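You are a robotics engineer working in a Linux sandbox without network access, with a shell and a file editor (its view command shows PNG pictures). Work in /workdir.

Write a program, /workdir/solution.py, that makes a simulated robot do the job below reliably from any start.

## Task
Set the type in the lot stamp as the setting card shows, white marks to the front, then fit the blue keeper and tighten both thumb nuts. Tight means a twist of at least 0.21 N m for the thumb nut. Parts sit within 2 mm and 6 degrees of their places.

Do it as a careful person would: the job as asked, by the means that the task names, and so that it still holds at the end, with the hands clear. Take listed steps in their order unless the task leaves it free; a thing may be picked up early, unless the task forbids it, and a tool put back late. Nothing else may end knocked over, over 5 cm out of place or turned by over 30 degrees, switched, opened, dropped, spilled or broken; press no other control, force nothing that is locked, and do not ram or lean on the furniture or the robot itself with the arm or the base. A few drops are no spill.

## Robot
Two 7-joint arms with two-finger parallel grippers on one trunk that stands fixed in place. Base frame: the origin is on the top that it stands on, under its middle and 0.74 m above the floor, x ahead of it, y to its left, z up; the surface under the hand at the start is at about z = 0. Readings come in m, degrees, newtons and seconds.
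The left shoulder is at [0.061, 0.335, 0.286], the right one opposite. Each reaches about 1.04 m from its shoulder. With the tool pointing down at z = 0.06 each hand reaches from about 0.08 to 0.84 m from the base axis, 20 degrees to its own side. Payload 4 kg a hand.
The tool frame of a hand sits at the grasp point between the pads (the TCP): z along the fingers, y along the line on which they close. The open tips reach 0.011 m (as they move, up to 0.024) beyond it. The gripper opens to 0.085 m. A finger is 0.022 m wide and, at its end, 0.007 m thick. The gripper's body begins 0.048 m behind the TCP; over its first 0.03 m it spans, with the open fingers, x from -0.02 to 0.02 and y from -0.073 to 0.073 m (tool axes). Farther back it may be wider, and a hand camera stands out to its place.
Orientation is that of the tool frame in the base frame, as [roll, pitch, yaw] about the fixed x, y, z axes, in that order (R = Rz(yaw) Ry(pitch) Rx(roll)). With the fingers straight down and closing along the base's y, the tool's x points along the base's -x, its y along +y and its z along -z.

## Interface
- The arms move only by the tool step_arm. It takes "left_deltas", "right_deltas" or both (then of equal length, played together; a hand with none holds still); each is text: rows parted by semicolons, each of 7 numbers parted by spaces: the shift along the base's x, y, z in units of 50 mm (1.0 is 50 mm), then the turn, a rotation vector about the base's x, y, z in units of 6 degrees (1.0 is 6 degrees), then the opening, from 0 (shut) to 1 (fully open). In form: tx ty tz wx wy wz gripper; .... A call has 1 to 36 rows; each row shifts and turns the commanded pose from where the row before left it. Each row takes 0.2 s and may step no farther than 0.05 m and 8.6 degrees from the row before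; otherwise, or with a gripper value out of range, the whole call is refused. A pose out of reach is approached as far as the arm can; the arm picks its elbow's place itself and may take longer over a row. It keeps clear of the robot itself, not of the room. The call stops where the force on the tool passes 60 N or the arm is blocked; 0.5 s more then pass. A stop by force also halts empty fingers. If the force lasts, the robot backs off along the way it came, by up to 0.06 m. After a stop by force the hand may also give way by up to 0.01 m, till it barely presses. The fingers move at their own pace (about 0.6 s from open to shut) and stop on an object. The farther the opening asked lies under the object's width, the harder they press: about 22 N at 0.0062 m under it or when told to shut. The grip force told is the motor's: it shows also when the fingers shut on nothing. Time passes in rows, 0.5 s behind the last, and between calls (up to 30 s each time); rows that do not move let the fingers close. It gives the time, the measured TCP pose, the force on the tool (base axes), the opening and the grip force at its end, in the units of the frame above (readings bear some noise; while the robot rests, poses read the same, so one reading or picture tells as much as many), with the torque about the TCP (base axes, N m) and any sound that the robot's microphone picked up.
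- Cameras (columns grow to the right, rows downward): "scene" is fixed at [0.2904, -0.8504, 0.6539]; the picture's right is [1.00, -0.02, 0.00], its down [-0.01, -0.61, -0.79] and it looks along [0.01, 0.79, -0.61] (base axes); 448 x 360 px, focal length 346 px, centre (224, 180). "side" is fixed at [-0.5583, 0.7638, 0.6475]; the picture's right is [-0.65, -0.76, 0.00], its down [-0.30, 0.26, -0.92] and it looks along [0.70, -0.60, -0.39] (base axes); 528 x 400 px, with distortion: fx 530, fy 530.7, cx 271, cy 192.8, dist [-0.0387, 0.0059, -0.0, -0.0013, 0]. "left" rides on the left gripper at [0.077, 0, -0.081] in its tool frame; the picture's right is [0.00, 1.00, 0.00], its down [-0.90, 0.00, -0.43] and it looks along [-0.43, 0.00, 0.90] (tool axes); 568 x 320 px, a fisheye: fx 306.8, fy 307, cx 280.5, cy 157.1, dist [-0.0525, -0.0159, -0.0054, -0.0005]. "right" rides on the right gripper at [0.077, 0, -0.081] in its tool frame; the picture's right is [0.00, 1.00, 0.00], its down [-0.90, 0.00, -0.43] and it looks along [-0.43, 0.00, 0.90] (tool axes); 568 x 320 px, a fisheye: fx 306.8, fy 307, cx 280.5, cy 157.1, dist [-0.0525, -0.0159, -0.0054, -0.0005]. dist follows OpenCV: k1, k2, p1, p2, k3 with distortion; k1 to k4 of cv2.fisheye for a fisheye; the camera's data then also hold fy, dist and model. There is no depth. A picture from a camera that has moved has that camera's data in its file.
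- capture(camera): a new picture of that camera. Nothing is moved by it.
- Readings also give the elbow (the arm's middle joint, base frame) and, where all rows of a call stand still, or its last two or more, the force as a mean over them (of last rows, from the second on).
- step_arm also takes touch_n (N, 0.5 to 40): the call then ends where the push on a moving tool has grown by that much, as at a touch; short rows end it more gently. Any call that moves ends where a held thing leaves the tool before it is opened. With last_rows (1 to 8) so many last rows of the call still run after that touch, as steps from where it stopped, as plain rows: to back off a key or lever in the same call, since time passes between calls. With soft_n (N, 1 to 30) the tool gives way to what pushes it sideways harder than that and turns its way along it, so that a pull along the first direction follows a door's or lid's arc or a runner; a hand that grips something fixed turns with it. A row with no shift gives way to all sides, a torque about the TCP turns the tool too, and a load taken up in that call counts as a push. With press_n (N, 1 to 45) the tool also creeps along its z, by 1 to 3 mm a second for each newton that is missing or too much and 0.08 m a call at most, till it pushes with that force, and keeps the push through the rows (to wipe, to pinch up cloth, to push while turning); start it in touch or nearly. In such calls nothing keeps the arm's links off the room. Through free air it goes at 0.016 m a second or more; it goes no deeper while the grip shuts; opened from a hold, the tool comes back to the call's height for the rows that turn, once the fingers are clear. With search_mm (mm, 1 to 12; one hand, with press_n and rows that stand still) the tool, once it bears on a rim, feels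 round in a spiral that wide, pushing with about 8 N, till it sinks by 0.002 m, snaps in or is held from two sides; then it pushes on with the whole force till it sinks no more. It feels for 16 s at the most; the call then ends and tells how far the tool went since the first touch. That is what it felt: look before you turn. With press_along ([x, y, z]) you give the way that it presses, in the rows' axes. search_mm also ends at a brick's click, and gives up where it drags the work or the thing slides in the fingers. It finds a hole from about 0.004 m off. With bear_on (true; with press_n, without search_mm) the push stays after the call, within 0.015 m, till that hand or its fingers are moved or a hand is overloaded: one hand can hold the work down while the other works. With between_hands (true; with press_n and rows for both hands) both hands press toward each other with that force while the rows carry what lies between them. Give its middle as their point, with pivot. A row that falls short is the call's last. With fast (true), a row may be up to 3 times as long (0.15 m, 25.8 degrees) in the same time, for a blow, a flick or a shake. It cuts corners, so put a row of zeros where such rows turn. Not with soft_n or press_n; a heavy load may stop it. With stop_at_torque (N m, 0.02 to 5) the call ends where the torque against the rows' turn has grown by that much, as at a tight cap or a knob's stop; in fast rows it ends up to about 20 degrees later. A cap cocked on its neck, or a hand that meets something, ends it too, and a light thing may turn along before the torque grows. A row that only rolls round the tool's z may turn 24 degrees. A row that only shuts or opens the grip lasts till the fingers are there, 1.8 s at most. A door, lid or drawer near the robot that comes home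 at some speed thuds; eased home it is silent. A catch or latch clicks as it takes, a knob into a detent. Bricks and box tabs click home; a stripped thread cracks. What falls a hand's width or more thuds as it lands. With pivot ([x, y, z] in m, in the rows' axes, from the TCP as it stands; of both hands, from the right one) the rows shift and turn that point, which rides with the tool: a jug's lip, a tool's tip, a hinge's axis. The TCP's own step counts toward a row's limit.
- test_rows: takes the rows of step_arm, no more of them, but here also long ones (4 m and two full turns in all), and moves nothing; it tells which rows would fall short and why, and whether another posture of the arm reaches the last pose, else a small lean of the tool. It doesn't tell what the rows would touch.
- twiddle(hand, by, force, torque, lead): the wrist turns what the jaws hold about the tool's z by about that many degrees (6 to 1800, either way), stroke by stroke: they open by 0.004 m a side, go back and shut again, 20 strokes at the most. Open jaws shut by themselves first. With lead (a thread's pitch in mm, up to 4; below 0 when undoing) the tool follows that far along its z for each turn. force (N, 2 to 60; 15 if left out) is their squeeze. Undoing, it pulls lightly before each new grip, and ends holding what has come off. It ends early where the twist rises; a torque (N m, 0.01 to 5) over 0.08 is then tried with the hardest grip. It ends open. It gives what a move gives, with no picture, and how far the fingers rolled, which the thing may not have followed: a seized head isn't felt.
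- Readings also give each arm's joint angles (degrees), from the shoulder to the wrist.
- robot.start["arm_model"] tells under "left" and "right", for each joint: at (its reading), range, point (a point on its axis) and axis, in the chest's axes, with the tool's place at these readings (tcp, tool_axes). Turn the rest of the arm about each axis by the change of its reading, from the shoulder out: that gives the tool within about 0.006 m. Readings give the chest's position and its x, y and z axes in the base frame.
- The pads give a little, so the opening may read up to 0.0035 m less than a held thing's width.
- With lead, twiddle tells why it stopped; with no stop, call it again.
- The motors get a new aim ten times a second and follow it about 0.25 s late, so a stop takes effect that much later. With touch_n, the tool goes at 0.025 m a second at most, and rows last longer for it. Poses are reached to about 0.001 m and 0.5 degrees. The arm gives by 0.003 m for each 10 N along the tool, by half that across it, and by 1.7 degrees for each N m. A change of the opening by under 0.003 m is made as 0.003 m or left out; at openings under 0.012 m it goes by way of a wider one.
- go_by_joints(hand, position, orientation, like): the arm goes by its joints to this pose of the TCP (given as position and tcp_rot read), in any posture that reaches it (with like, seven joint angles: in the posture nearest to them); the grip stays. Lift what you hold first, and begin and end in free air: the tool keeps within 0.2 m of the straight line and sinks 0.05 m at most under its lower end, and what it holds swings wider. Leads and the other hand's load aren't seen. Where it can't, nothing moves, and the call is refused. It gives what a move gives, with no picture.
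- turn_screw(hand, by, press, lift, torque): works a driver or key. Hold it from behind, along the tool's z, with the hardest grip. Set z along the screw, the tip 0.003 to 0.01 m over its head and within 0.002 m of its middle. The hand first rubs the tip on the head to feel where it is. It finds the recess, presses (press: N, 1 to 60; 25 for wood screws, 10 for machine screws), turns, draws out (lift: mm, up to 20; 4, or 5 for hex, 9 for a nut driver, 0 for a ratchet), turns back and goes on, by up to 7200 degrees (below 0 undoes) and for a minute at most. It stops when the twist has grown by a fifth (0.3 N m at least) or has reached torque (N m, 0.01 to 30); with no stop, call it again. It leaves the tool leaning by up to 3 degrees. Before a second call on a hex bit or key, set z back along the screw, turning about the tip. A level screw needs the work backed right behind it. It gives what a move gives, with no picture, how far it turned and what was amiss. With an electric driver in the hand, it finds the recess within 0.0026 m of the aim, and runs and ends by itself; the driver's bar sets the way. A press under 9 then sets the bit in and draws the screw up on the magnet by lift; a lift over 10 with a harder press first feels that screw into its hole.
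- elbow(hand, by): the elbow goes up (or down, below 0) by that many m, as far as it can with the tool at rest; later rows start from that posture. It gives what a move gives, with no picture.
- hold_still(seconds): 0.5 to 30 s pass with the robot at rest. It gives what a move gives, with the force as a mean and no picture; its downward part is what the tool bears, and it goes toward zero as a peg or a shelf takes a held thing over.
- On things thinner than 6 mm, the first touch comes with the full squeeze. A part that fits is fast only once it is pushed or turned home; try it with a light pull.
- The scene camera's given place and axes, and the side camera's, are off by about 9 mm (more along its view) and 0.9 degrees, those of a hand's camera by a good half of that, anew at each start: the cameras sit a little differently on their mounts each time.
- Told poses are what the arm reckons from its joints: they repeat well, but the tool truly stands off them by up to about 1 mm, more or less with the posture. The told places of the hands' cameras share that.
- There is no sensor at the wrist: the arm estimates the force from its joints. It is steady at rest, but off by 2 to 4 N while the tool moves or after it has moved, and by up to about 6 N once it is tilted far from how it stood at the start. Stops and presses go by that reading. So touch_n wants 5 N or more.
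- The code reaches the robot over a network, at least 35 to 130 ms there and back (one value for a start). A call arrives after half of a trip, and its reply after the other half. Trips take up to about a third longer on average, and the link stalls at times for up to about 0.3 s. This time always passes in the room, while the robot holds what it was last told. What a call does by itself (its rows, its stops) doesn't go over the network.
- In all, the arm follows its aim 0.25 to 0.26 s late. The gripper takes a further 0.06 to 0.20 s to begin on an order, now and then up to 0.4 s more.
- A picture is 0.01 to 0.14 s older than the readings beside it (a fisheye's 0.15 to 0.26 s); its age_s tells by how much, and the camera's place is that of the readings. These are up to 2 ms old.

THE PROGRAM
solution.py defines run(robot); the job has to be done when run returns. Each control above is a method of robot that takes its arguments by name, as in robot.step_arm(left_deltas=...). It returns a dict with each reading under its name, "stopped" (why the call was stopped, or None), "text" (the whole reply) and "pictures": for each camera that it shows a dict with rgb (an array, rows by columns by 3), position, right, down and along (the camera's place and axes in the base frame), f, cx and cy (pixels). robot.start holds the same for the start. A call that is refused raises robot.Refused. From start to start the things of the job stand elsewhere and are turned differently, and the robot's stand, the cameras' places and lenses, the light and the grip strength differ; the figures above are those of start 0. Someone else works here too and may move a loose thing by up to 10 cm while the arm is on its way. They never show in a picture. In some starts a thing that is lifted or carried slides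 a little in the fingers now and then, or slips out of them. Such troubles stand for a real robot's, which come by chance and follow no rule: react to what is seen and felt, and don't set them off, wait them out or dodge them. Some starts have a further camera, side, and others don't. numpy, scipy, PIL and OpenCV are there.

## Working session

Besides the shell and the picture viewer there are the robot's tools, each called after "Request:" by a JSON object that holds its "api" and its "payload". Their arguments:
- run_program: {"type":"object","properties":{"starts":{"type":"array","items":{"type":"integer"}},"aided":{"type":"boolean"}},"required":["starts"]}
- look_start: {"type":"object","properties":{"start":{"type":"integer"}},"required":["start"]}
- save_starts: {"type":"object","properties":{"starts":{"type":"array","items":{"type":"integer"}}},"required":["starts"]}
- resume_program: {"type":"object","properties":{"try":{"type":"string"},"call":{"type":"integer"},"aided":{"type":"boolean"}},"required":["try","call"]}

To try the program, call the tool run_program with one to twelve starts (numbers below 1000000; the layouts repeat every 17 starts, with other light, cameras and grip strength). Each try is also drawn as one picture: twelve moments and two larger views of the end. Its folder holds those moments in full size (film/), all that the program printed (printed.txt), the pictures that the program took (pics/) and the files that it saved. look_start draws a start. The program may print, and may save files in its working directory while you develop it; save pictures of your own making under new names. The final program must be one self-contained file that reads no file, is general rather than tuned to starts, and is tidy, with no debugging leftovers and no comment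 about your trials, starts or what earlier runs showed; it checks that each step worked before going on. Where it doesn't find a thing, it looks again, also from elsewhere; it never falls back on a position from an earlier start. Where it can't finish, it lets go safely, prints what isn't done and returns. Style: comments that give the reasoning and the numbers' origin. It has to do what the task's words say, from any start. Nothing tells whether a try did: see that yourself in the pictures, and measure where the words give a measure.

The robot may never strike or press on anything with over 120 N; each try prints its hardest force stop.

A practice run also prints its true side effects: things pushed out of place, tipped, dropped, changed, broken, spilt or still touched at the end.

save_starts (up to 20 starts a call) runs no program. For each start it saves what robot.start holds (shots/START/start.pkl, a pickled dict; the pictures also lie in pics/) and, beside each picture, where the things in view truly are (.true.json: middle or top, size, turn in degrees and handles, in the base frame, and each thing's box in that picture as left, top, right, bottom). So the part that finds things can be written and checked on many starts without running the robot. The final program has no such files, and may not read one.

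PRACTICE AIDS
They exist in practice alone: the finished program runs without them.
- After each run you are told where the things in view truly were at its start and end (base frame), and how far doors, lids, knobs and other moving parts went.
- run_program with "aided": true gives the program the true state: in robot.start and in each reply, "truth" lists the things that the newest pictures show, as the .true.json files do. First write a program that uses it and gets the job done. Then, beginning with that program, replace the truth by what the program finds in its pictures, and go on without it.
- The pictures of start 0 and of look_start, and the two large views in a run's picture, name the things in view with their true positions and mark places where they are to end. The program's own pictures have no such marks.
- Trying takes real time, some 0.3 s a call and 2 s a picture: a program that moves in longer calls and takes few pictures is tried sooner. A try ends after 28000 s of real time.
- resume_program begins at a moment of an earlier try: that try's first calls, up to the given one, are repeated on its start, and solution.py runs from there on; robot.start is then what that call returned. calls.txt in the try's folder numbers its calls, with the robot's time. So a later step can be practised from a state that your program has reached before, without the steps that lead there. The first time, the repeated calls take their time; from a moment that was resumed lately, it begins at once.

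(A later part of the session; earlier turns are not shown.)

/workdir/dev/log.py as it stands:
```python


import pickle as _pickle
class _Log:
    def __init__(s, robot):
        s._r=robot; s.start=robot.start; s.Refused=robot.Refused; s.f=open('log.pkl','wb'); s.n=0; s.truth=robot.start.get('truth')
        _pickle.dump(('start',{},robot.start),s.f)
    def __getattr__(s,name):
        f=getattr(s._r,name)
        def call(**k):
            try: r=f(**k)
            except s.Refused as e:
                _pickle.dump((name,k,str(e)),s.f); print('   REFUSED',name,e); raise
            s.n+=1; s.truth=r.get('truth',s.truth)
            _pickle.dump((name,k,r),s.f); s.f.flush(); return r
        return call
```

```bash
cd /workdir && ls && wc -l src/*.py dev/*.py && cat build.sh
```

```text
build.sh
dev
dump.py
dump2.py
fitchase.py
geo.py
he_left0.npy
kin.py
lib0.py
m1.py
m2.py
pics
runs
shots
show.py
sol.py
solution.py
src
start0
   14 src/00_head.py
  290 src/10_geometry.py
  188 src/20_vision.py
  311 src/30_arm.py
   47 src/40_room.py
   16 dev/log.py
   17 dev/survey0.py
   25 dev/survey1.py
  908 total
#!/bin/bash
cd /workdir; cat src/*.py > solution.py
if [ -n "$1" ]; then cat dev/log.py "$@" >> solution.py; fi
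cat src/*.py > sol.py
python3 -c "import ast;ast.parse(open('solution.py').read())"
```

```bash
cd /workdir && cat src/00_head.py src/10_geometry.py src/20_vision.py
```

```text
"""Set the lot stamp: type and spacers as the card shows, then keeper and thumb nuts."""

import functools
import itertools

import cv2
import numpy as np
from numpy.linalg import norm
from scipy.optimize import linear_sum_assignment
from scipy.spatial.transform import Rotation


class Trouble(Exception):
    """A step did not work; the caller may try another way."""


# --------------------------------------------------------------------------
# Poses: 4 x 4 matrices, lengths in metres, angles in degrees
# --------------------------------------------------------------------------

X, Y, Z = np.eye(3)


def pose(position=(0, 0, 0), rotation=np.eye(3)):
    result = np.eye(4)
    result[:3, :3], result[:3, 3] = rotation, position
    return result


def shift(x=0.0, y=0.0, z=0.0):
    return pose((x, y, z))


def rotation_of(vector):
    return cv2.Rodrigues(np.asarray(vector, float))[0]


def turn(axis, degrees):
    return pose(rotation=rotation_of(np.radians(degrees) * np.asarray(axis, float)))


def nudge(six):
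    """The pose made of a shift and a rotation vector (radians)."""
    return pose(six[:3], rotation_of(six[3:6]))


def inverse(frame):
    return pose(-frame[:3, 3] @ frame[:3, :3], frame[:3, :3].T)


def carry(frame, points):
    """Points given in a frame, expressed in that frame's parent."""
    return np.asarray(points, float) @ frame[:3, :3].T + frame[:3, 3]


def difference(start, end):
    """Shift and rotation vector, in the parent's axes, that lead from start to end."""
    spin = Rotation.from_matrix(end[:3, :3] @ start[:3, :3].T).as_rotvec()
    return end[:3, 3] - start[:3, 3], spin


def advance(start, move, spin):
    return pose(start[:3, 3] + move, rotation_of(spin) @ start[:3, :3])


def between(start, end, stride, swing):
    """Poses on the straight way to end, at most stride metres and swing degrees apart."""
    move, spin = difference(start, end)
    count = int(np.ceil(max(norm(move) / stride, np.degrees(norm(spin)) / swing, 1e-6)))
    return [advance(start, move * k / count, spin * k / count) for k in range(1, count + 1)]


def at_height(frame, z):
    return shift(z=z - frame[2, 3]) @ frame


def heading(frame):
    return np.degrees(np.arctan2(frame[1, 0], frame[0, 0]))


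def lean(frame):
    """Angle between a frame's z and the vertical."""
    return np.degrees(np.arccos(np.clip(frame[2, 2], -1, 1)))


def flat(x, y, yaw=0.0, z=0.0):
    return shift(x, y, z) @ turn(Z, yaw)


def apart(one, other):
    return norm(one[:3, 3] - other[:3, 3])


# Turns an upright frame into a tool that points down, its camera on the +x side.
DOWN = turn(X, 180)


class Shape:
    """A rigid thing: solids that collide and hide, and edges that pictures show."""

    def __init__(self, boxes=(), posts=(), lines=(), rings=(), spacing=0.003):
        """boxes: (low corner, high corner); posts: upright cylinders (x, y, radius,
        bottom, top); lines: (end, end); rings: level circles (x, y, z, radius)."""
        self.boxes = [(np.array(low, float), np.array(high, float)) for low, high in boxes]
        self.posts = list(posts)
        points, tangents = [np.zeros((0, 3))], [np.zeros((0, 3))]
        for a, b in lines:
            a, b = np.array(a, float), np.array(b, float)
            length = norm(b - a)
            # Stay off the corners, where two edges blur into one another.
            end = min(0.0015 / length, 0.5)
            steps = np.linspace(end, 1 - end, max(1, round(length / spacing)))
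            points.append(a + steps[:, None] * (b - a))
            tangents.append(np.tile((b - a) / length, (len(steps), 1)))
        for x, y, z, radius in rings:
            angle = np.linspace(0, 2 * np.pi, max(12, round(6.3 * radius / spacing)), False)
            cos, sin = np.cos(angle), np.sin(angle)
            points.append(np.column_stack([x + radius * cos, y + radius * sin, z + 0 * cos]))
            tangents.append(np.column_stack([-sin, cos, 0 * cos]))
        self.points, self.tangents = np.vstack(points), np.vstack(tangents)

    def distance(self, points):
        """Signed distance of points (own frame) from the solids."""
        best = np.full(points.shape[:-1], np.inf)
        gaps = [np.maximum(low - points, points - high) for low, high in self.boxes]
        for x, y, radius, bottom, top in self.posts:
            outward = np.hypot(points[..., 0] - x, points[..., 1] - y) - radius
            upward = np.maximum(bottom - points[..., 2], points[..., 2] - top)
            gaps.append(np.stack([outward, upward], -1))
        for gap in gaps:
            outside = norm(np.maximum(gap, 0), axis=-1)
            best = np.minimum(best, outside + np.minimum(gap.max(-1), 0))
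        return best

    def hides(self, eye, points, grow):
        """Which points (own frame) lie behind the solids, grown by so much, seen from eye."""
        ray = points - eye + 1e-12
        hidden = np.zeros(len(points), bool)
        for low, high in self.boxes:
            a, b = (low - grow - eye) / ray, (high + grow - eye) / ray
            enter, leave = np.minimum(a, b).max(1), np.maximum(a, b).min(1)
            hidden |= (enter < leave) & (enter < 1) & (leave > 0)
        for x, y, radius, bottom, top in self.posts:
            offset = eye[:2] - (x, y)
            square = (ray[:, :2] ** 2).sum(1)
            middle = -(ray[:, :2] @ offset) / square
            half = np.sqrt(np.maximum(
                middle ** 2 - (offset @ offset - (radius + grow) ** 2) / square, 0))
            a, b = (bottom - grow - eye[2]) / ray[:, 2], (top + grow - eye[2]) / ray[:, 2]
            enter = np.maximum(middle - half, np.minimum(a, b))
            leave = np.minimum(middle + half, np.maximum(a, b))
            hidden |= (enter < leave) & (enter < 1) & (leave > 0)
        return hidden

    def corners(self):
        """Points whose convex hull is the thing's own."""
        points = [c for low, high in self.boxes for c in itertools.product(*zip(low, high))]
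        for x, y, radius, bottom, top in self.posts:
            points += [(x + radius * np.cos(a), y + radius * np.sin(a), z)
                       for a in np.linspace(0, 2 * np.pi, 16, False) for z in (bottom, top)]
        return np.array(points)


def block(length, width, bottom, top, x=0.0, y=0.0):
    return (x - length / 2, y - width / 2, bottom), (x + length / 2, y + width / 2, top)


def rectangle(length, width, z, x=0.0):
    corners = [(x + a * length / 2, b * width / 2, z)
               for a, b in ((-1, -1), (1, -1), (1, 1), (-1, 1))]
    return list(zip(corners, corners[1:] + corners[:1]))


def uprights(length, width, bottom, top):
    return [((x, y, bottom), (x, y, top))
            for x in (-length / 2, length / 2) for y in (-width / 2, width / 2)]


# --------------------------------------------------------------------------
# The parts. Their sizes were measured by fitting these outlines to hand-camera
# pictures. Each frame has its origin under the part's middle, x along the row
# of type from pocket 1 to pocket 12, y to the back and z up.
# --------------------------------------------------------------------------

CHASE_TOP, BOSS_TOP, STUD_TOP, POCKET_FLOOR = 0.0326, 0.046, 0.066, 0.020
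POCKETS = (np.arange(12) - 5.5) * 0.017
STUDS = (-0.122, 0.122)
CHASE_SOLIDS = dict(
    boxes=[block(0.280, 0.056, 0, CHASE_TOP)],
    posts=[post for x in STUDS
           for post in ((x, 0, 0.0125, 0, BOSS_TOP), (x, 0, 0.003, 0, STUD_TOP))])
CHASE_OUTLINE = Shape(**CHASE_SOLIDS, lines=rectangle(0.280, 0.056, CHASE_TOP), spacing=0.004)
CHASE = Shape(
    **CHASE_SOLIDS,
    lines=rectangle(0.280, 0.056, CHASE_TOP)
    + [line for x in POCKETS for line in rectangle(0.0148, 0.0208, CHASE_TOP, x)],
    rings=[(x, 0, BOSS_TOP, 0.0125) for x in STUDS])

SHANK = (0.014, 0.020, 0.026)       # of type and spacers: along the row, across it, height
HEAD_WIDTH = 0.015


def slug(height):
    """A piece of type or a spacer: a shank with two shoulders and a narrower head."""
    thick, wide, shoulder = SHANK
    half = [(wide / 2, 0), (wide / 2, shoulder), (HEAD_WIDTH / 2, shoulder),
            (HEAD_WIDTH / 2, height)]
    profile = half + [(-y, z) for y, z in half[::-1]]
    lines = [((-thick / 2, y, z), (thick / 2, y, z)) for y, z in profile]
    lines += [((x, *a), (x, *b)) for a, b in zip(profile, profile[1:] + profile[:1])
              for x in (-thick / 2, thick / 2)]
    return Shape([block(thick, wide, 0, shoulder), block(thick, HEAD_WIDTH, 0, height)],
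                 lines=lines, spacing=0.0015)


TYPE_HEIGHT, SPACER_HEIGHT = 0.038, 0.034
TYPE, SPACER = slug(TYPE_HEIGHT), slug(SPACER_HEIGHT)

HOLDER_FLOOR, HOLDER_TOP = 0.008, 0.016
HOLDER_SEATS = (np.arange(5) - 2) * 0.042
HOLDER = Shape([block(0.206, 0.040, 0, HOLDER_TOP)], spacing=0.004,
               lines=rectangle(0.206, 0.040, HOLDER_TOP) + rectangle(0.206, 0.040, 0))

KEEPER_WIDTH, KEEPER_THICK = 0.044, 0.008
KEEPER = Shape(
    [block(0.276, 0.0135, 0, KEEPER_THICK, y=y) for y in (-0.01525, 0.01525)]
    + [block(0.0345, KEEPER_WIDTH, 0, KEEPER_THICK, x=x) for x in (-0.12075, 0.12075)],
    lines=[line for z in (0, KEEPER_THICK)
           for line in rectangle(0.276, KEEPER_WIDTH, z) + rectangle(0.207, 0.017, z)],
    rings=[(x, 0, KEEPER_THICK, 0.0044) for x in STUDS])

NUT_WIDTH, NUT_HEIGHT = 0.028, 0.016
NUT = Shape(posts=[(0, 0, NUT_WIDTH / 2, 0, NUT_HEIGHT)], spacing=0.002,
            rings=[(0, 0, z, r) for z in (0, NUT_HEIGHT) for r in (NUT_WIDTH / 2, 0.0033)])


class Thing:
    """A shape at a pose in the base frame."""

    def __init__(self, shape, frame, name=""):
        self.shape, self.frame, self.name = shape, frame, name

    @property
    def middle(self):
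        corners = self.shape.corners()
        return carry(self.frame, (corners.min(0) + corners.max(0)) / 2)

    def distance(self, points):
        return self.shape.distance(carry(inverse(self.frame), points))

    def hides(self, eye, points, grow):
        back = inverse(self.frame)
        return self.shape.hides(carry(back, eye), carry(back, points), grow)


# --------------------------------------------------------------------------
# The gripper, in its tool frame
# --------------------------------------------------------------------------

FULL_OPENING = 0.085


def tip_reach(opening):
    """How far the fingertips reach past the TCP: 11 mm when open, 24 mm when shut,
    on the arc of a 62 mm link."""
    return 0.024 - 0.062 + np.sqrt(0.062 ** 2 - (opening / 2 - 0.0045) ** 2)


def finger_boxes(opening):
    """Pad, finger back and linkage on either side, as (low corner, high corner)."""
    tip, gap = tip_reach(opening), opening / 2
    one_side = [((-0.011, gap, tip - 0.038), (0.011, gap + 0.007, tip)),
                ((-0.008, gap + 0.004, tip - 0.040), (0.008, gap + 0.014, tip - 0.012)),
                ((-0.018, gap, -0.060), (0.018, gap + 0.036, tip - 0.034))]
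    return one_side + [((low[0], -high[1], low[2]), (high[0], -low[1], high[2]))
                       for low, high in one_side]


def box_points(low, high, spacing):
    """Points all over a box's surface."""
    axes = [np.linspace(a, b, int(np.ceil((b - a) / spacing)) + 1) for a, b in zip(low, high)]
    grid = np.array(list(itertools.product(*axes)))
    return grid[(np.isclose(grid, low) | np.isclose(grid, high)).any(1)]


# The rest of the hand, as the side camera shows it, with about 5 mm to spare: knuckle
# housing, camera block, cable block, the wrist's own camera and the wrist.
HAND_BODY = np.vstack(
    [box_points(low, high, 0.025) for low, high in (
        ((-0.025, -0.065, -0.080), (0.025, 0.065, -0.045)),
        ((0.050, -0.025, -0.122), (0.107, 0.025, -0.072)),
        ((-0.063, -0.020, -0.125), (-0.040, 0.020, -0.070)),
        ((0.040, -0.050, -0.175), (0.085, 0.050, -0.135)))]
    + [[(0.048 * np.cos(a), 0.048 * np.sin(a), z) for a in np.linspace(0, 2 * np.pi, 12, False)]
       for z in np.arange(-0.31, -0.07, 0.026)])


@functools.lru_cache
def hand_points(opening):
    """Points over the whole hand; close together on the pads, which work in tight places."""
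    boxes = finger_boxes(opening)
    return np.vstack([box_points(low, high, spacing)
                      for (low, high), spacing in zip(boxes, (0.0056, 0.008, 0.018) * 2)]
                     + [HAND_BODY])


# --------------------------------------------------------------------------
# Pictures and outline fitting
# --------------------------------------------------------------------------

def camera_pose(picture):
    axes = np.column_stack([picture["right"], picture["down"], picture["along"]])
    left, _, right = np.linalg.svd(axes)
    return pose(picture["position"], left @ right)


class View:
    """One picture of a hand camera, with the state of that hand."""

    def __init__(self, picture, arm, opening):
        self.rgb = np.asarray(picture["rgb"], np.float32)
        self.arm, self.opening = arm, opening
        self.told = camera_pose(picture)
        self.tool = self.told @ inverse(arm.mount)
        self.focal = np.array([picture["f"], picture.get("fy", picture["f"])])
        self.centre = np.array([picture["cx"], picture["cy"]])
        self.warp = np.r_[np.asarray(picture["dist"])[3::-1], 1.0]
        self.clear = self.clear_pixels()

    @property
    def camera(self):
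        return self.told @ self.arm.mount_error

    @property
    def eye(self):
        return self.camera[:3, 3]

    def project(self, points, camera=None):
        """Pixels of points in the base frame, by OpenCV's fisheye model."""
        local = carry(inverse(self.camera if camera is None else camera), points)
        radius = np.hypot(local[..., 0], local[..., 1]) + 1e-12
        # Beyond 80 degrees the model's polynomial would fold back into the picture.
        angle = np.minimum(np.arctan2(radius, local[..., 2]), 1.4)
        scale = angle * np.polyval(self.warp, angle ** 2) / radius
        return self.centre + self.focal * local[..., :2] * scale[..., None]

    def rays(self, pixels):
        """Unit directions in the base frame of pixels."""
        offset = (np.asarray(pixels, float) - self.centre) / self.focal
        radius = norm(offset, axis=-1) + 1e-12
        angle = radius
        for _ in range(8):
            angle = np.minimum(radius / np.polyval(self.warp, angle ** 2), 1.4)
        local = np.concatenate([offset * (np.sin(angle) / radius)[..., None],
                                np.cos(angle)[..., None]], -1)
        return local @ self.camera[:3, :3].T

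    def on_level(self, pixels, z):
        """Where the pixels' rays meet the level plane at height z."""
        rays = self.rays(pixels)
        return self.eye + rays * ((z - self.eye[2]) / np.minimum(rays[..., 2], -1e-3))[..., None]

    def clear_pixels(self):
        """1 where the picture shows the room: not the fingers, the rim or the dark corners."""
        rows, columns = self.rgb.shape[:2]
        mask = np.zeros((rows, columns), np.uint8)
        cv2.circle(mask, (round(self.centre[0]), round(self.centre[1])), 290, 1, -1)
        mask[:3], mask[-3:], mask[:, :3], mask[:, -3:] = 0, 0, 0, 0
        grow = self.arm.mount_doubt
        for low, high in finger_boxes(self.opening):
            corners = Shape([(np.array(low) - grow, np.array(high) + grow)]).corners()
            pixels = self.project(carry(self.tool, corners)).round().astype(np.int32)
            cv2.fillConvexPoly(mask, cv2.convexHull(pixels), 0)
        return mask

    def sees(self, points, others=()):
        """Which points are in the clear part of the picture and behind none of the others."""
        seen = sample(self.clear, self.project(points), cv2.INTER_NEAREST) > 0
        for other in others:
            seen &= ~other.hides(self.eye, points, 0.0008)
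        return seen

    def paint(self, points, image=None):
        return sample(self.rgb if image is None else image, self.project(points))


def sample(image, pixels, method=cv2.INTER_LINEAR):
    """An image's values at an array of (column, row) pixels; 0 outside it."""
    pixels = np.asarray(pixels, np.float32)
    count = pixels.size // 2
    # OpenCV takes a map of at most 32767 rows and columns.
    table = np.zeros((count // 1024 + 1, 1024, 2), np.float32)
    table.reshape(-1, 2)[:count] = pixels.reshape(-1, 2)
    values = cv2.remap(image, table, None, method)
    values = values.reshape(-1, *image.shape[2:])[:count]
    return values.reshape(*pixels.shape[:-1], *image.shape[2:])


class Edges:
    """The edges of a thing as found in one view, within reach pixels of where they should be."""

    def __init__(self, view, shape, frame, reach, others=()):
        points = carry(frame, shape.points)
        seen = view.sees(points, others)
        seen &= ~Thing(shape, frame).hides(view.eye, points, -0.0001)
        points, tangents = points[seen], shape.tangents[seen] @ frame[:3, :3].T
        pixels = view.project(points)
        along = view.project(points + 1e-4 * tangents) - pixels
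        along /= norm(along, axis=1, keepdims=True) + 1e-12
        normal = np.column_stack([-along[:, 1], along[:, 0]])

        # The colour profile across each edge, averaged over 4 px along it against the grain.
        steps = np.arange(-reach - 1, reach + 1.01, 0.25)
        across = pixels[:, None] + steps[None, :, None] * normal[:, None]
        profile = np.mean([sample(view.rgb, across + k * along[:, None], cv2.INTER_CUBIC)
                           for k in (-1.5, -0.5, 0.5, 1.5)], 0)
        slope, steps = norm(profile[:, 4:] - profile[:, :-4], axis=2), steps[2:-2]
        peaks = np.zeros_like(slope)
        peaks[:, 1:-1] = (slope[:, 1:-1] >= slope[:, :-2]) & (slope[:, 1:-1] > slope[:, 2:])
        # The strongest step wins, with a leaning to the nearer ones.
        merit = slope * peaks * np.exp(-0.5 * (steps / (0.8 * reach)) ** 2)
        index, best = np.arange(len(points)), np.clip(merit.argmax(1), 1, len(steps) - 2)
        before, top, after = (slope[index, best + k] for k in (-1, 0, 1))
        vertex = np.clip(0.5 * (before - after) / (before - 2 * top + after - 1e-9), -1, 1)
        offset = steps[best] + 0.25 * vertex
        found = (top > 7) & (peaks[index, best] > 0)    # grain makes steps of up to 7 levels

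        self.view, self.expected = view, len(points)
        self.points, self.normal = shape.points[seen][found], normal[found]
        self.pixels = pixels[found] + offset[found, None] * self.normal

    def errors(self, frame, camera=None):
        pixels = self.view.project(carry(frame, self.points), camera)
        return ((pixels - self.pixels) * self.normal).sum(1)


def adjust(errors, values, spread, scale):
    """Robust least squares. spread is each value's prior deviation from 0 (0 keeps it fixed);
    errors much above scale pixels count as wrong matches."""
    values, spread = np.array(values, float), np.asarray(spread, float)
    free = np.flatnonzero(spread > 0)
    for _ in range(4):
        base = errors(values)
        slopes = np.column_stack([(errors(values + 1e-6 * np.eye(len(values))[k]) - base) / 1e-6
                                  for k in free])
        weighted = slopes.T / (1 + (base / scale) ** 2)
        prior = 1 / spread[free] ** 2
        values[free] -= np.linalg.solve(weighted @ slopes + np.diag(prior),
                                        weighted @ base + prior * values[free])
    return values


def loose(x=0.0, y=0.0, z=0.0, roll=0.0, pitch=0.0, yaw=0.0):
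    """How far a pose may be off, in its own axes (metres, degrees)."""
    return np.r_[x, y, z, np.radians([roll, pitch, yaw])]


def fit(shape, frame, views, spread, reaches=(4, 2.5, 1.5, 1.5), others=()):
    """Move a shape onto its edges in the views. Gives the pose and the share of its
    visible edge points that then lie within a pixel of an edge in the pictures."""
    change = np.zeros(6)
    for reach in reaches:
        found = [Edges(view, shape, frame @ nudge(change), reach, others) for view in views]

        def errors(values):
            return np.concatenate([edges.errors(frame @ nudge(values)) for edges in found])

        change = adjust(errors, change, spread, reach / 4)
    expected = sum(edges.expected for edges in found)
    return frame @ nudge(change), (np.abs(errors(change)) < 1).sum() / max(expected, 20)


def calibrate(arm, chase, views):
    """Find how the arm's camera truly sits on its mount, together with the chase's pose,
    from views of the chase from several sides. Gives that pose and the fit's support."""
    values = np.zeros(12)
    start = arm.mount_error
    # The mount is told to about 5 mm and half a degree; twice that leaves it free.
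    spread = np.r_[loose(0.010, 0.010, 0.015, 1, 1, 1), loose(0.02, 0.02, 0.0002, 0, 0, 5)]
    stages = [(CHASE_OUTLINE, reach) for reach in (10, 6, 4, 3)]
    for shape, reach in stages + [(CHASE, reach) for reach in (3, 2, 1.5)]:
        found = [Edges(view, shape, chase @ nudge(values[6:]), reach) for view in views]

        def errors(values):
            return np.concatenate([edges.errors(chase @ nudge(values[6:]),
                                                edges.view.told @ start @ nudge(values))
                                   for edges in found])

        values = adjust(errors, values, spread, reach / 4)
        arm.mount_error = start @ nudge(values)
    support = (np.abs(errors(values)) < 1).sum() / max(sum(e.expected for e in found), 20)
    return chase @ nudge(values[6:]), support
```

```bash
cd /workdir && cat src/30_arm.py src/40_room.py dev/log.py dev/survey1.py show.py
```

```text
# --------------------------------------------------------------------------
# One arm: kinematics, routes and moves
# --------------------------------------------------------------------------

JOINT_MARGIN = 4.0      # degrees that a planned way keeps from every joint's end
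CROSSING_HEIGHTS = (0.15, 0.125, 0.22, 0.36)    # of the TCP; the last passes over the card
CROSSING_GAP = 0.015    # what the hand and its load keep from everything while crossing


class Arm:
    def __init__(self, room, name):
        self.room, self.robot, self.name = room, room.robot, name
        start = self.robot.start
        model = start["arm_model"][name]
        chest = pose(start["chest position"], np.array(start["chest axes"]).T)
        self.zero = np.radians(model["at"])
        self.limits = np.radians(model["range"])
        # Near a straight wrist, joints 5 and 7 flip round and end at their stops.
        self.limits[5, 0] = np.radians(8)
        self.pivots = carry(chest, model["point"])
        self.axes = np.array(model["axis"]) @ chest[:3, :3].T
        self.axes /= norm(self.axes, axis=1, keepdims=True)
        self.rest_tool = chest @ pose(model["tcp"], np.array(model["tool_axes"]).T)
        self.foot = self.pivots[0] * (1, 1, 0)

        self.mount = inverse(self.tool) @ camera_pose(start["pictures"][name])
        self.mount_error = np.eye(4)
        self.mount_doubt = 0.008    # how far the fingers may be from their place in a picture
        self.grip = FULL_OPENING    # the opening last asked for
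        self.load = None            # what it holds: a Thing, with its frame in the tool's
        self.parked = False

    def reading(self, what):
        return self.room.readings[f"{self.name}_{what}"]

    @property
    def tool(self):
        angles = Rotation.from_euler("xyz", self.reading("tcp_rot"), degrees=True)
        return pose(self.reading("position"), angles.as_matrix())

    @property
    def joints(self):
        return np.radians(self.reading("joint angles"))

    @property
    def opening(self):
        return self.reading("grip_width")

    # ---- kinematics

    def forward(self, joints):
        """The tool's pose, the Jacobian and the joints' places."""
        frame, pivots, axes = np.eye(4), [], []
        for pivot, axis, angle in zip(self.pivots, self.axes, joints - self.zero):
            pivots.append(frame[:3, :3] @ pivot + frame[:3, 3])
            axes.append(frame[:3, :3] @ axis)
            rotation = rotation_of(axis * angle)
            frame = frame @ pose(pivot - rotation @ pivot, rotation)
        tool, pivots, axes = frame @ self.rest_tool, np.array(pivots), np.array(axes)
        return tool, np.vstack([np.cross(axes, tool[:3, 3] - pivots).T, axes.T]), pivots

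    def follow(self, joints, path):
        """Joint angles along a path. The arm's controller takes the least joint motion for
        each step, and so does this; None if it loses the path."""
        trace, start = [], self.forward(joints)[0]
        for end in path:
            for goal in between(start, end, 0.05, 15):
                for _ in range(6):
                    tool, jacobian, _ = self.forward(joints)
                    error = np.concatenate(difference(tool, goal))
                    if norm(error) < 0.001:
                        break
                    joints = joints + jacobian.T @ np.linalg.solve(
                        jacobian @ jacobian.T + 1e-4 * np.eye(6), error)
                else:
                    return None
                trace.append(joints)
            start = end
        return np.array(trace)

    def margin(self, trace):
        """The least room, in degrees, that any joint has along a trace."""
        if trace is None:
            return -np.inf
        links = np.array([self.forward(joints)[2][2:6] for joints in trace[::-3]])
        # 0.06 m: the links' radius and a little.
        if min((wall.distance(links).min() for wall in self.room.walls), default=1) < 0.06:
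            return -np.inf
        # The elbow's stretched end leaves the arm stiff and slow, so it counts half.
        low, high = trace - self.limits[:, 0], self.limits[:, 1] - trace
        low[:, 3] /= 2
        return np.degrees(min(low.min(), high.min()))

    def posture(self, path):
        """Joint angles for a path's first pose from which the arm can follow the rest,
        elbow up if that will do; None if there are none."""
        wrist = carry(path[0], (0, 0, -0.31))
        shoulder = self.pivots[1]
        # The wrist's centre is 0.31 m behind the TCP; the links are 0.42 and 0.31 m long.
        for goal in path:
            if not 0.24 < norm(carry(goal, (0, 0, -0.31)) - shoulder) < 0.735:
                return None
        bearing = np.arctan2(*(wrist - shoulder)[1::-1])
        best, best_margin = None, JOINT_MARGIN
        for swivel in (0, -35, 35, -70, 70):
            seed = np.radians([0, 30, swivel, 90, 0, 60, 0.0])
            place = self.forward(seed)[2][5] - shoulder
            seed[0] = (bearing - np.arctan2(place[1], place[0])) * self.axes[0, 2]
            # Roll the hand first, so that the other joints need not help with that.
            tool = self.forward(seed)[0]
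            seed[6] = difference(tool, path[0])[1] @ self.forward(seed)[1][3:, 6]
            trace = self.follow(seed, path[:1])
            if trace is None:
                continue
            joints = (trace[-1] + np.pi) % (2 * np.pi) - np.pi
            margin = self.margin(self.follow(joints, path))
            if margin > best_margin:
                best, best_margin = joints, margin
            if best_margin > 10:
                break
        return best

    # ---- routes

    def clearance(self, poses, opening=None, ignore=(), loaded=True):
        """The least distance between the hand, at these poses, and the room's things."""
        points = hand_points(round(self.opening if opening is None else opening, 3))
        if self.load is not None and loaded:
            shape = self.load.shape
            points = np.vstack([points, carry(self.load.frame, shape.points[::3])])
        return self.room.clearance(np.array([carry(p, points) for p in poses]), ignore)

    def crossings(self, start, end):
        """Ways from one raised pose to another: turning either way round, on an arc about the
        arm's foot (which keeps the reach even) or straight, tilted or held upright."""
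        closing = [np.degrees(np.arctan2(p[1, 1], p[0, 1])) for p in (start, end)]
        short = (closing[1] - closing[0] + 180) % 360 - 180
        upright = [flat(*p[:2, 3], yaw + 90, p[2, 3]) @ DOWN
                   for p, yaw in zip((start, end), closing)]
        for (first, last), arc, yaw in itertools.product(
                ((start, end), upright), (True, False), (short, short - np.copysign(360, short))):
            move, spin = difference(first, pose(last[:3, 3], turn(Z, -yaw)[:3, :3] @ last[:3, :3]))
            a, b = (complex(*(p[:2, 3] - self.foot[:2])) for p in (first, last))
            count = int(max(norm(move) / 0.04, abs(yaw) / 20, np.degrees(norm(spin)) / 15)) + 1
            way = [first]
            for share in np.arange(1, count + 1) / count:
                step = advance(first, move * share, spin * share)
                step[:3, :3] = turn(Z, yaw * share)[:3, :3] @ step[:3, :3]
                if arc:
                    spot = (abs(a) + (abs(b) - abs(a)) * share) * np.exp(
                        1j * (np.angle(a) + np.angle(b / a) * share))
                    step[:2, 3] = self.foot[:2] + (spot.real, spot.imag)
                way.append(step)
            yield [start, *way, end]

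    def route(self, target, onward):
        """A way up, across and down to target, from which the onward poses can follow."""
        here, tested = self.tool, 0
        for height in CROSSING_HEIGHTS:
            up, over = (at_height(p, max(height, p[2, 3])) for p in (here, target))
            for way in self.crossings(up, over):
                if self.clearance(way) < CROSSING_GAP:
                    continue
                trace = self.follow(self.joints, way + [target, *onward])
                # The first steps only leave the place where the arm already is.
                if trace is None or self.margin(trace[min(3, len(trace) - 1):]) < JOINT_MARGIN:
                    continue
                if self.passes(way + [target, *onward]):
                    return way + [target]
                tested += 1
                if tested == 5:
                    return None
        return None

    def passes(self, path):
        """Whether the robot itself finds the whole path in reach and clear of its own parts."""
        ends = path[:1] + path[1:-6][::len(path) // 26 + 1] + path[1:][-6:]
        reply = self.robot.test_rows(**{f"{self.name}_deltas": ";".join(self.rows(ends))})
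        return "fall short" not in reply["text"]

    def travel(self, target, onward=()):
        """Go to target over the things on the bench, by way of a new posture if need be."""
        for other in self.room.arms:
            if other is not self and not other.parked:
                other.park()
        self.parked = False
        self.reach(target, onward)

    def reach(self, target, onward=()):
        way = self.route(target, onward)
        if way is None:
            self.change_posture(target, onward)
            way = self.route(target, onward)
        if way is None:
            raise Trouble(f"the {self.name} arm finds no way to {target[:3, 3].round(3)}")
        self.go(way, stride=0.025 if self.load else 0.045)

    def change_posture(self, target, onward):
        """Take up the posture that suits target, high over the middle of the bench, where
        the wide swing of a move by joints meets nothing."""
        joints = self.posture([target, *onward])
        if joints is None:
            raise Trouble(f"{target[:3, 3].round(3)} is out of the {self.name} arm's reach")
        hub = self.room.hub(self)
        yaw = np.degrees(np.arctan2(target[1, 1], target[0, 1])) + 90
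        goal = flat(*hub[:2], yaw, hub[2]) @ DOWN
        ways = self.crossings(at_height(target, max(target[2, 3], 0.125)), goal)
        trace = self.follow(joints, next(ways))
        if trace is None:
            raise Trouble(f"the {self.name} arm has no posture for {target[:3, 3].round(3)}")
        here = self.tool
        for change in (0, 45, -45, 90, -90, 180):
            yaw = np.degrees(np.arctan2(here[1, 1], here[0, 1])) + 90 + change
            way = self.route(flat(*hub[:2], yaw, hub[2]) @ DOWN, ())
            if way is not None:
                self.go(way, stride=0.03)
                break
        else:
            self.go([at_height(here, hub[2])], stride=0.02, strict=False)
        like = np.clip(trace[-1], self.limits[:, 0] + 0.1, self.limits[:, 1] - 0.1)
        try:
            self.room.note(self.robot.go_by_joints(
                hand=self.name, position=goal[:3, 3].tolist(), like=np.degrees(like).tolist(),
                orientation=Rotation.from_matrix(goal[:3, :3]).as_euler("xyz", True).tolist()))
        except self.robot.Refused as refusal:
            raise Trouble(f"the {self.name} arm cannot change its posture: {refusal}") from None

    def park(self):
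        """Wait high up at the arm's own side, leaving the bench to the other arm."""
        spot = self.room.parking(self)
        yaw = heading(self.tool)
        for change in (0, 45, -45, 90, -90, 135, -135, 180):
            way = self.route(flat(*spot[:2], yaw + change, spot[2]) @ DOWN, ())
            if way is not None:
                self.go(way, stride=0.045)
                self.parked = True
                return
        self.reach(flat(*spot[:2], 180, spot[2]) @ DOWN)
        self.parked = True

    # ---- moves

    def row(self, move=(0, 0, 0), spin=(0, 0, 0)):
        values = [*np.divide(move, 0.05), *np.degrees(spin) / 6, self.grip / FULL_OPENING]
        return " ".join(f"{value:.5f}" for value in values)

    def rows(self, poses):
        return [self.row(*difference(a, b)) for a, b in zip([self.tool, *poses], poses)]

    def play(self, rows, **options):
        """Send rows; gives the reason if the robot stopped them."""
        for first in range(0, len(rows), 36):
            reply = self.robot.step_arm(
                **{f"{self.name}_deltas": ";".join(rows[first:first + 36])}, **options)
            self.room.note(reply)
            if reply["stopped"]:
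                return reply["stopped"]
        return None

    def go(self, path, stride=0.02, strict=True):
        """Straight lines through the poses of path, in free air."""
        poses, start = [], self.tool
        for end in path:
            if apart(start, end) > 1e-5 or norm(difference(start, end)[1]) > 1e-4:
                poses += between(start, end, stride, 8)
            start = end
        stopped = self.play(self.rows(poses) or [self.row()])
        move, spin = difference(self.tool, path[-1])
        # A reading taken under load is off by the arm's give, and so is the move after it.
        if not stopped and (norm(move) > 0.002 or norm(spin) > 0.02):
            stopped = self.play(self.rows(between(self.tool, path[-1], stride, 8)))
            move, spin = difference(self.tool, path[-1])
        if strict and (stopped or norm(move) > 0.004 or norm(spin) > 0.04):
            raise Trouble(f"the {self.name} arm did not arrive: {stopped or 'it fell short'}")

    def settle(self, target, points, tolerance=0.00015):
        """Creep up on target till these points (tool frame) are that near their places,
        sideways. The joints stick and slip by up to a millimetre, so it takes some tries."""
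        for attempt in range(9):
            error = carry(target, points) - carry(self.tool, points)
            if (attempt and norm(error[:, :2], axis=1).max() < tolerance * (1 + attempt / 8)
                    and np.abs(error[:, 2]).max() < 0.0007):
                return
            move, spin = difference(self.tool, target)
            if norm(move) > 0.004 or norm(spin) > 0.05:
                self.go([target], stride=0.01)
                continue
            gain = 0.6 if attempt else 1
            # Three rows at rest: the arm creeps on by 0.3 mm after a call's end.
            self.play([self.row(move * gain, spin * gain)] + [self.row()] * 3)

    def lower(self, depth, force, stride=0.002):
        """Straight down till the push has grown by force; tells whether it did."""
        count = max(1, int(np.ceil(depth / stride)))
        return self.play([self.row((0, 0, -depth / count))] * count, touch_n=force) is not None

    def rise(self, height, stride=0.01):
        count = max(1, int(np.ceil(height / stride)))
        return self.play([self.row((0, 0, height / count))] * count)

        self.grip = opening
        self.play([self.row()] * 3)

    def look(self):
        """A picture at rest: the fisheye's are up to 0.26 s old."""
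        self.room.note(self.robot.hold_still(seconds=0.6))
        picture = self.robot.capture(camera=self.name)["pictures"][self.name]
        return View(picture, self, self.opening)


# --------------------------------------------------------------------------
# What is known of the bench
# --------------------------------------------------------------------------

class Room:
    def __init__(self, robot):
        self.robot, self.readings = robot, dict(robot.start)
        self.walls = []         # tall things that the arm's links must miss too
        self.things = []        # the parts on the bench
        self.chase = None
        self.arms = [Arm(self, "left"), Arm(self, "right")]
        # The camera mast with its bracket, and the columns that the arms stand on.
        self.trunk = Thing(Shape(
            [block(0.10, 0.21, 0.045, 0.115)],
            [(0, 0, 0.052, 0, 0.1), (0, 0, 0.035, 0, 0.8)]
            + [(*arm.foot[:2], 0.052, 0, 0.29) for arm in self.arms]), np.eye(4))

    def note(self, reply):
        self.readings.update(reply)
        return reply

    def clearance(self, points, ignore=()):
        points = points.reshape(-1, 3)
        least = points[:, 2].min()
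        for thing in [self.trunk, *self.walls]:
            least = min(least, thing.distance(points).min())
        low = points[points[:, 2] < STUD_TOP + 0.04]
        for thing in self.things:
            if len(low) and thing not in ignore:
                least = min(least, thing.distance(low).min())
        return least

    def hub(self, arm):
        """A point high over the bench, at a comfortable reach, toward the chase's front."""
        way = carry(self.chase.frame, (0, -0.12, 0)) - arm.foot
        return arm.foot + 0.38 * way / norm(way) + 0.36 * Z

    def parking(self, arm):
        """Along the bench, outward from the arm's foot, and well short of the wall."""
        frame = self.chase.frame
        foot = carry(inverse(frame), arm.foot)
        other = carry(inverse(frame), sum(a.foot for a in self.arms) - arm.foot)
        forward = np.clip(0.05 - foot[1], 0, 0.22)
        sideways = np.copysign(np.sqrt(0.33 ** 2 - forward ** 2), foot[0] - other[0])
        return carry(frame, foot + (sideways, forward, 0.34))


import pickle as _pickle
class _Log:
    def __init__(s, robot):
        s._r=robot; s.start=robot.start; s.Refused=robot.Refused; s.f=open('log.pkl','wb'); s.n=0; s.truth=robot.start.get('truth')
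        _pickle.dump(('start',{},robot.start),s.f)
    def __getattr__(s,name):
        f=getattr(s._r,name)
        def call(**k):
            try: r=f(**k)
            except s.Refused as e:
                _pickle.dump((name,k,str(e)),s.f); print('   REFUSED',name,e); raise
            s.n+=1; s.truth=r.get('truth',s.truth)
            _pickle.dump((name,k,r),s.f); s.f.flush(); return r
        return call

def true_chase(robot):
    k=[t for t in robot.start['truth'] if t['name']=='letter k type'][0]
    return flat(*k['centre'][:2],k['yaw'])@shift(-.216,-.03)
def run(robot):
    import time
    robot=_Log(robot); room=Room(robot)
    for a in room.arms:
        a.go([at_height(a.tool,.36)],stride=.04); a.look()
        a.go([a.tool@shift(z=-.31)@turn(Y,25)@shift(z=.31)],stride=.04,strict=False); a.look()
    C=true_chase(robot); room.chase=Thing(CHASE,C); room.things.append(room.chase)
    room.walls=[Thing(Shape([((-2,.33,0),(2,1,2)),((-.4,.1,0),(.4,.4,.28))]),C)]
    for x,y in((-.35,-.1),(0,-.15),(.35,-.15),(.35,.05)):
        P=carry(C,(x,y,0)); done=False
        for a in sorted(room.arms,key=lambda a:abs(norm(P-a.foot)-.42)):
            for yaw,pitch in itertools.product((-90,0,180,90),(20,10)):
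                R=flat(0,0,heading(C)+yaw)@DOWN@turn(Y,pitch)
                cam=R@a.mount; T=pose(P-cam[:3,2]*.44-cam[:3,3],R[:3,:3])
                if a.clearance([T])<.02 or a.posture([T]) is None: continue
                t=time.time()
                try: a.travel(T)
                except Trouble as e: print('  trouble',e); continue
                print(a.name,x,y,yaw,pitch,a.reading('joint angles'),round(time.time()-t,1)); a.look(); done=True; break
            if done: break
    print(room.readings['time'])
import cv2,sys,pickle,numpy as np
def load(f):
    if f.endswith('.pkl'): return pickle.load(open(f,'rb'))[0]['rgb'][...,::-1]
    return cv2.imread(f)
out=sys.argv[1]; sc=float(sys.argv[2]); cols=int(sys.argv[3])
ims=[cv2.resize(np.ascontiguousarray(load(f)[::-1,::-1]),None,fx=sc,fy=sc,interpolation=cv2.INTER_CUBIC) for f in sys.argv[4:]]
while len(ims)%cols: ims.append(ims[0]*0)
cv2.imwrite(out,np.vstack([np.hstack(ims[i:i+cols]) for i in range(0,len(ims),cols)]))
```

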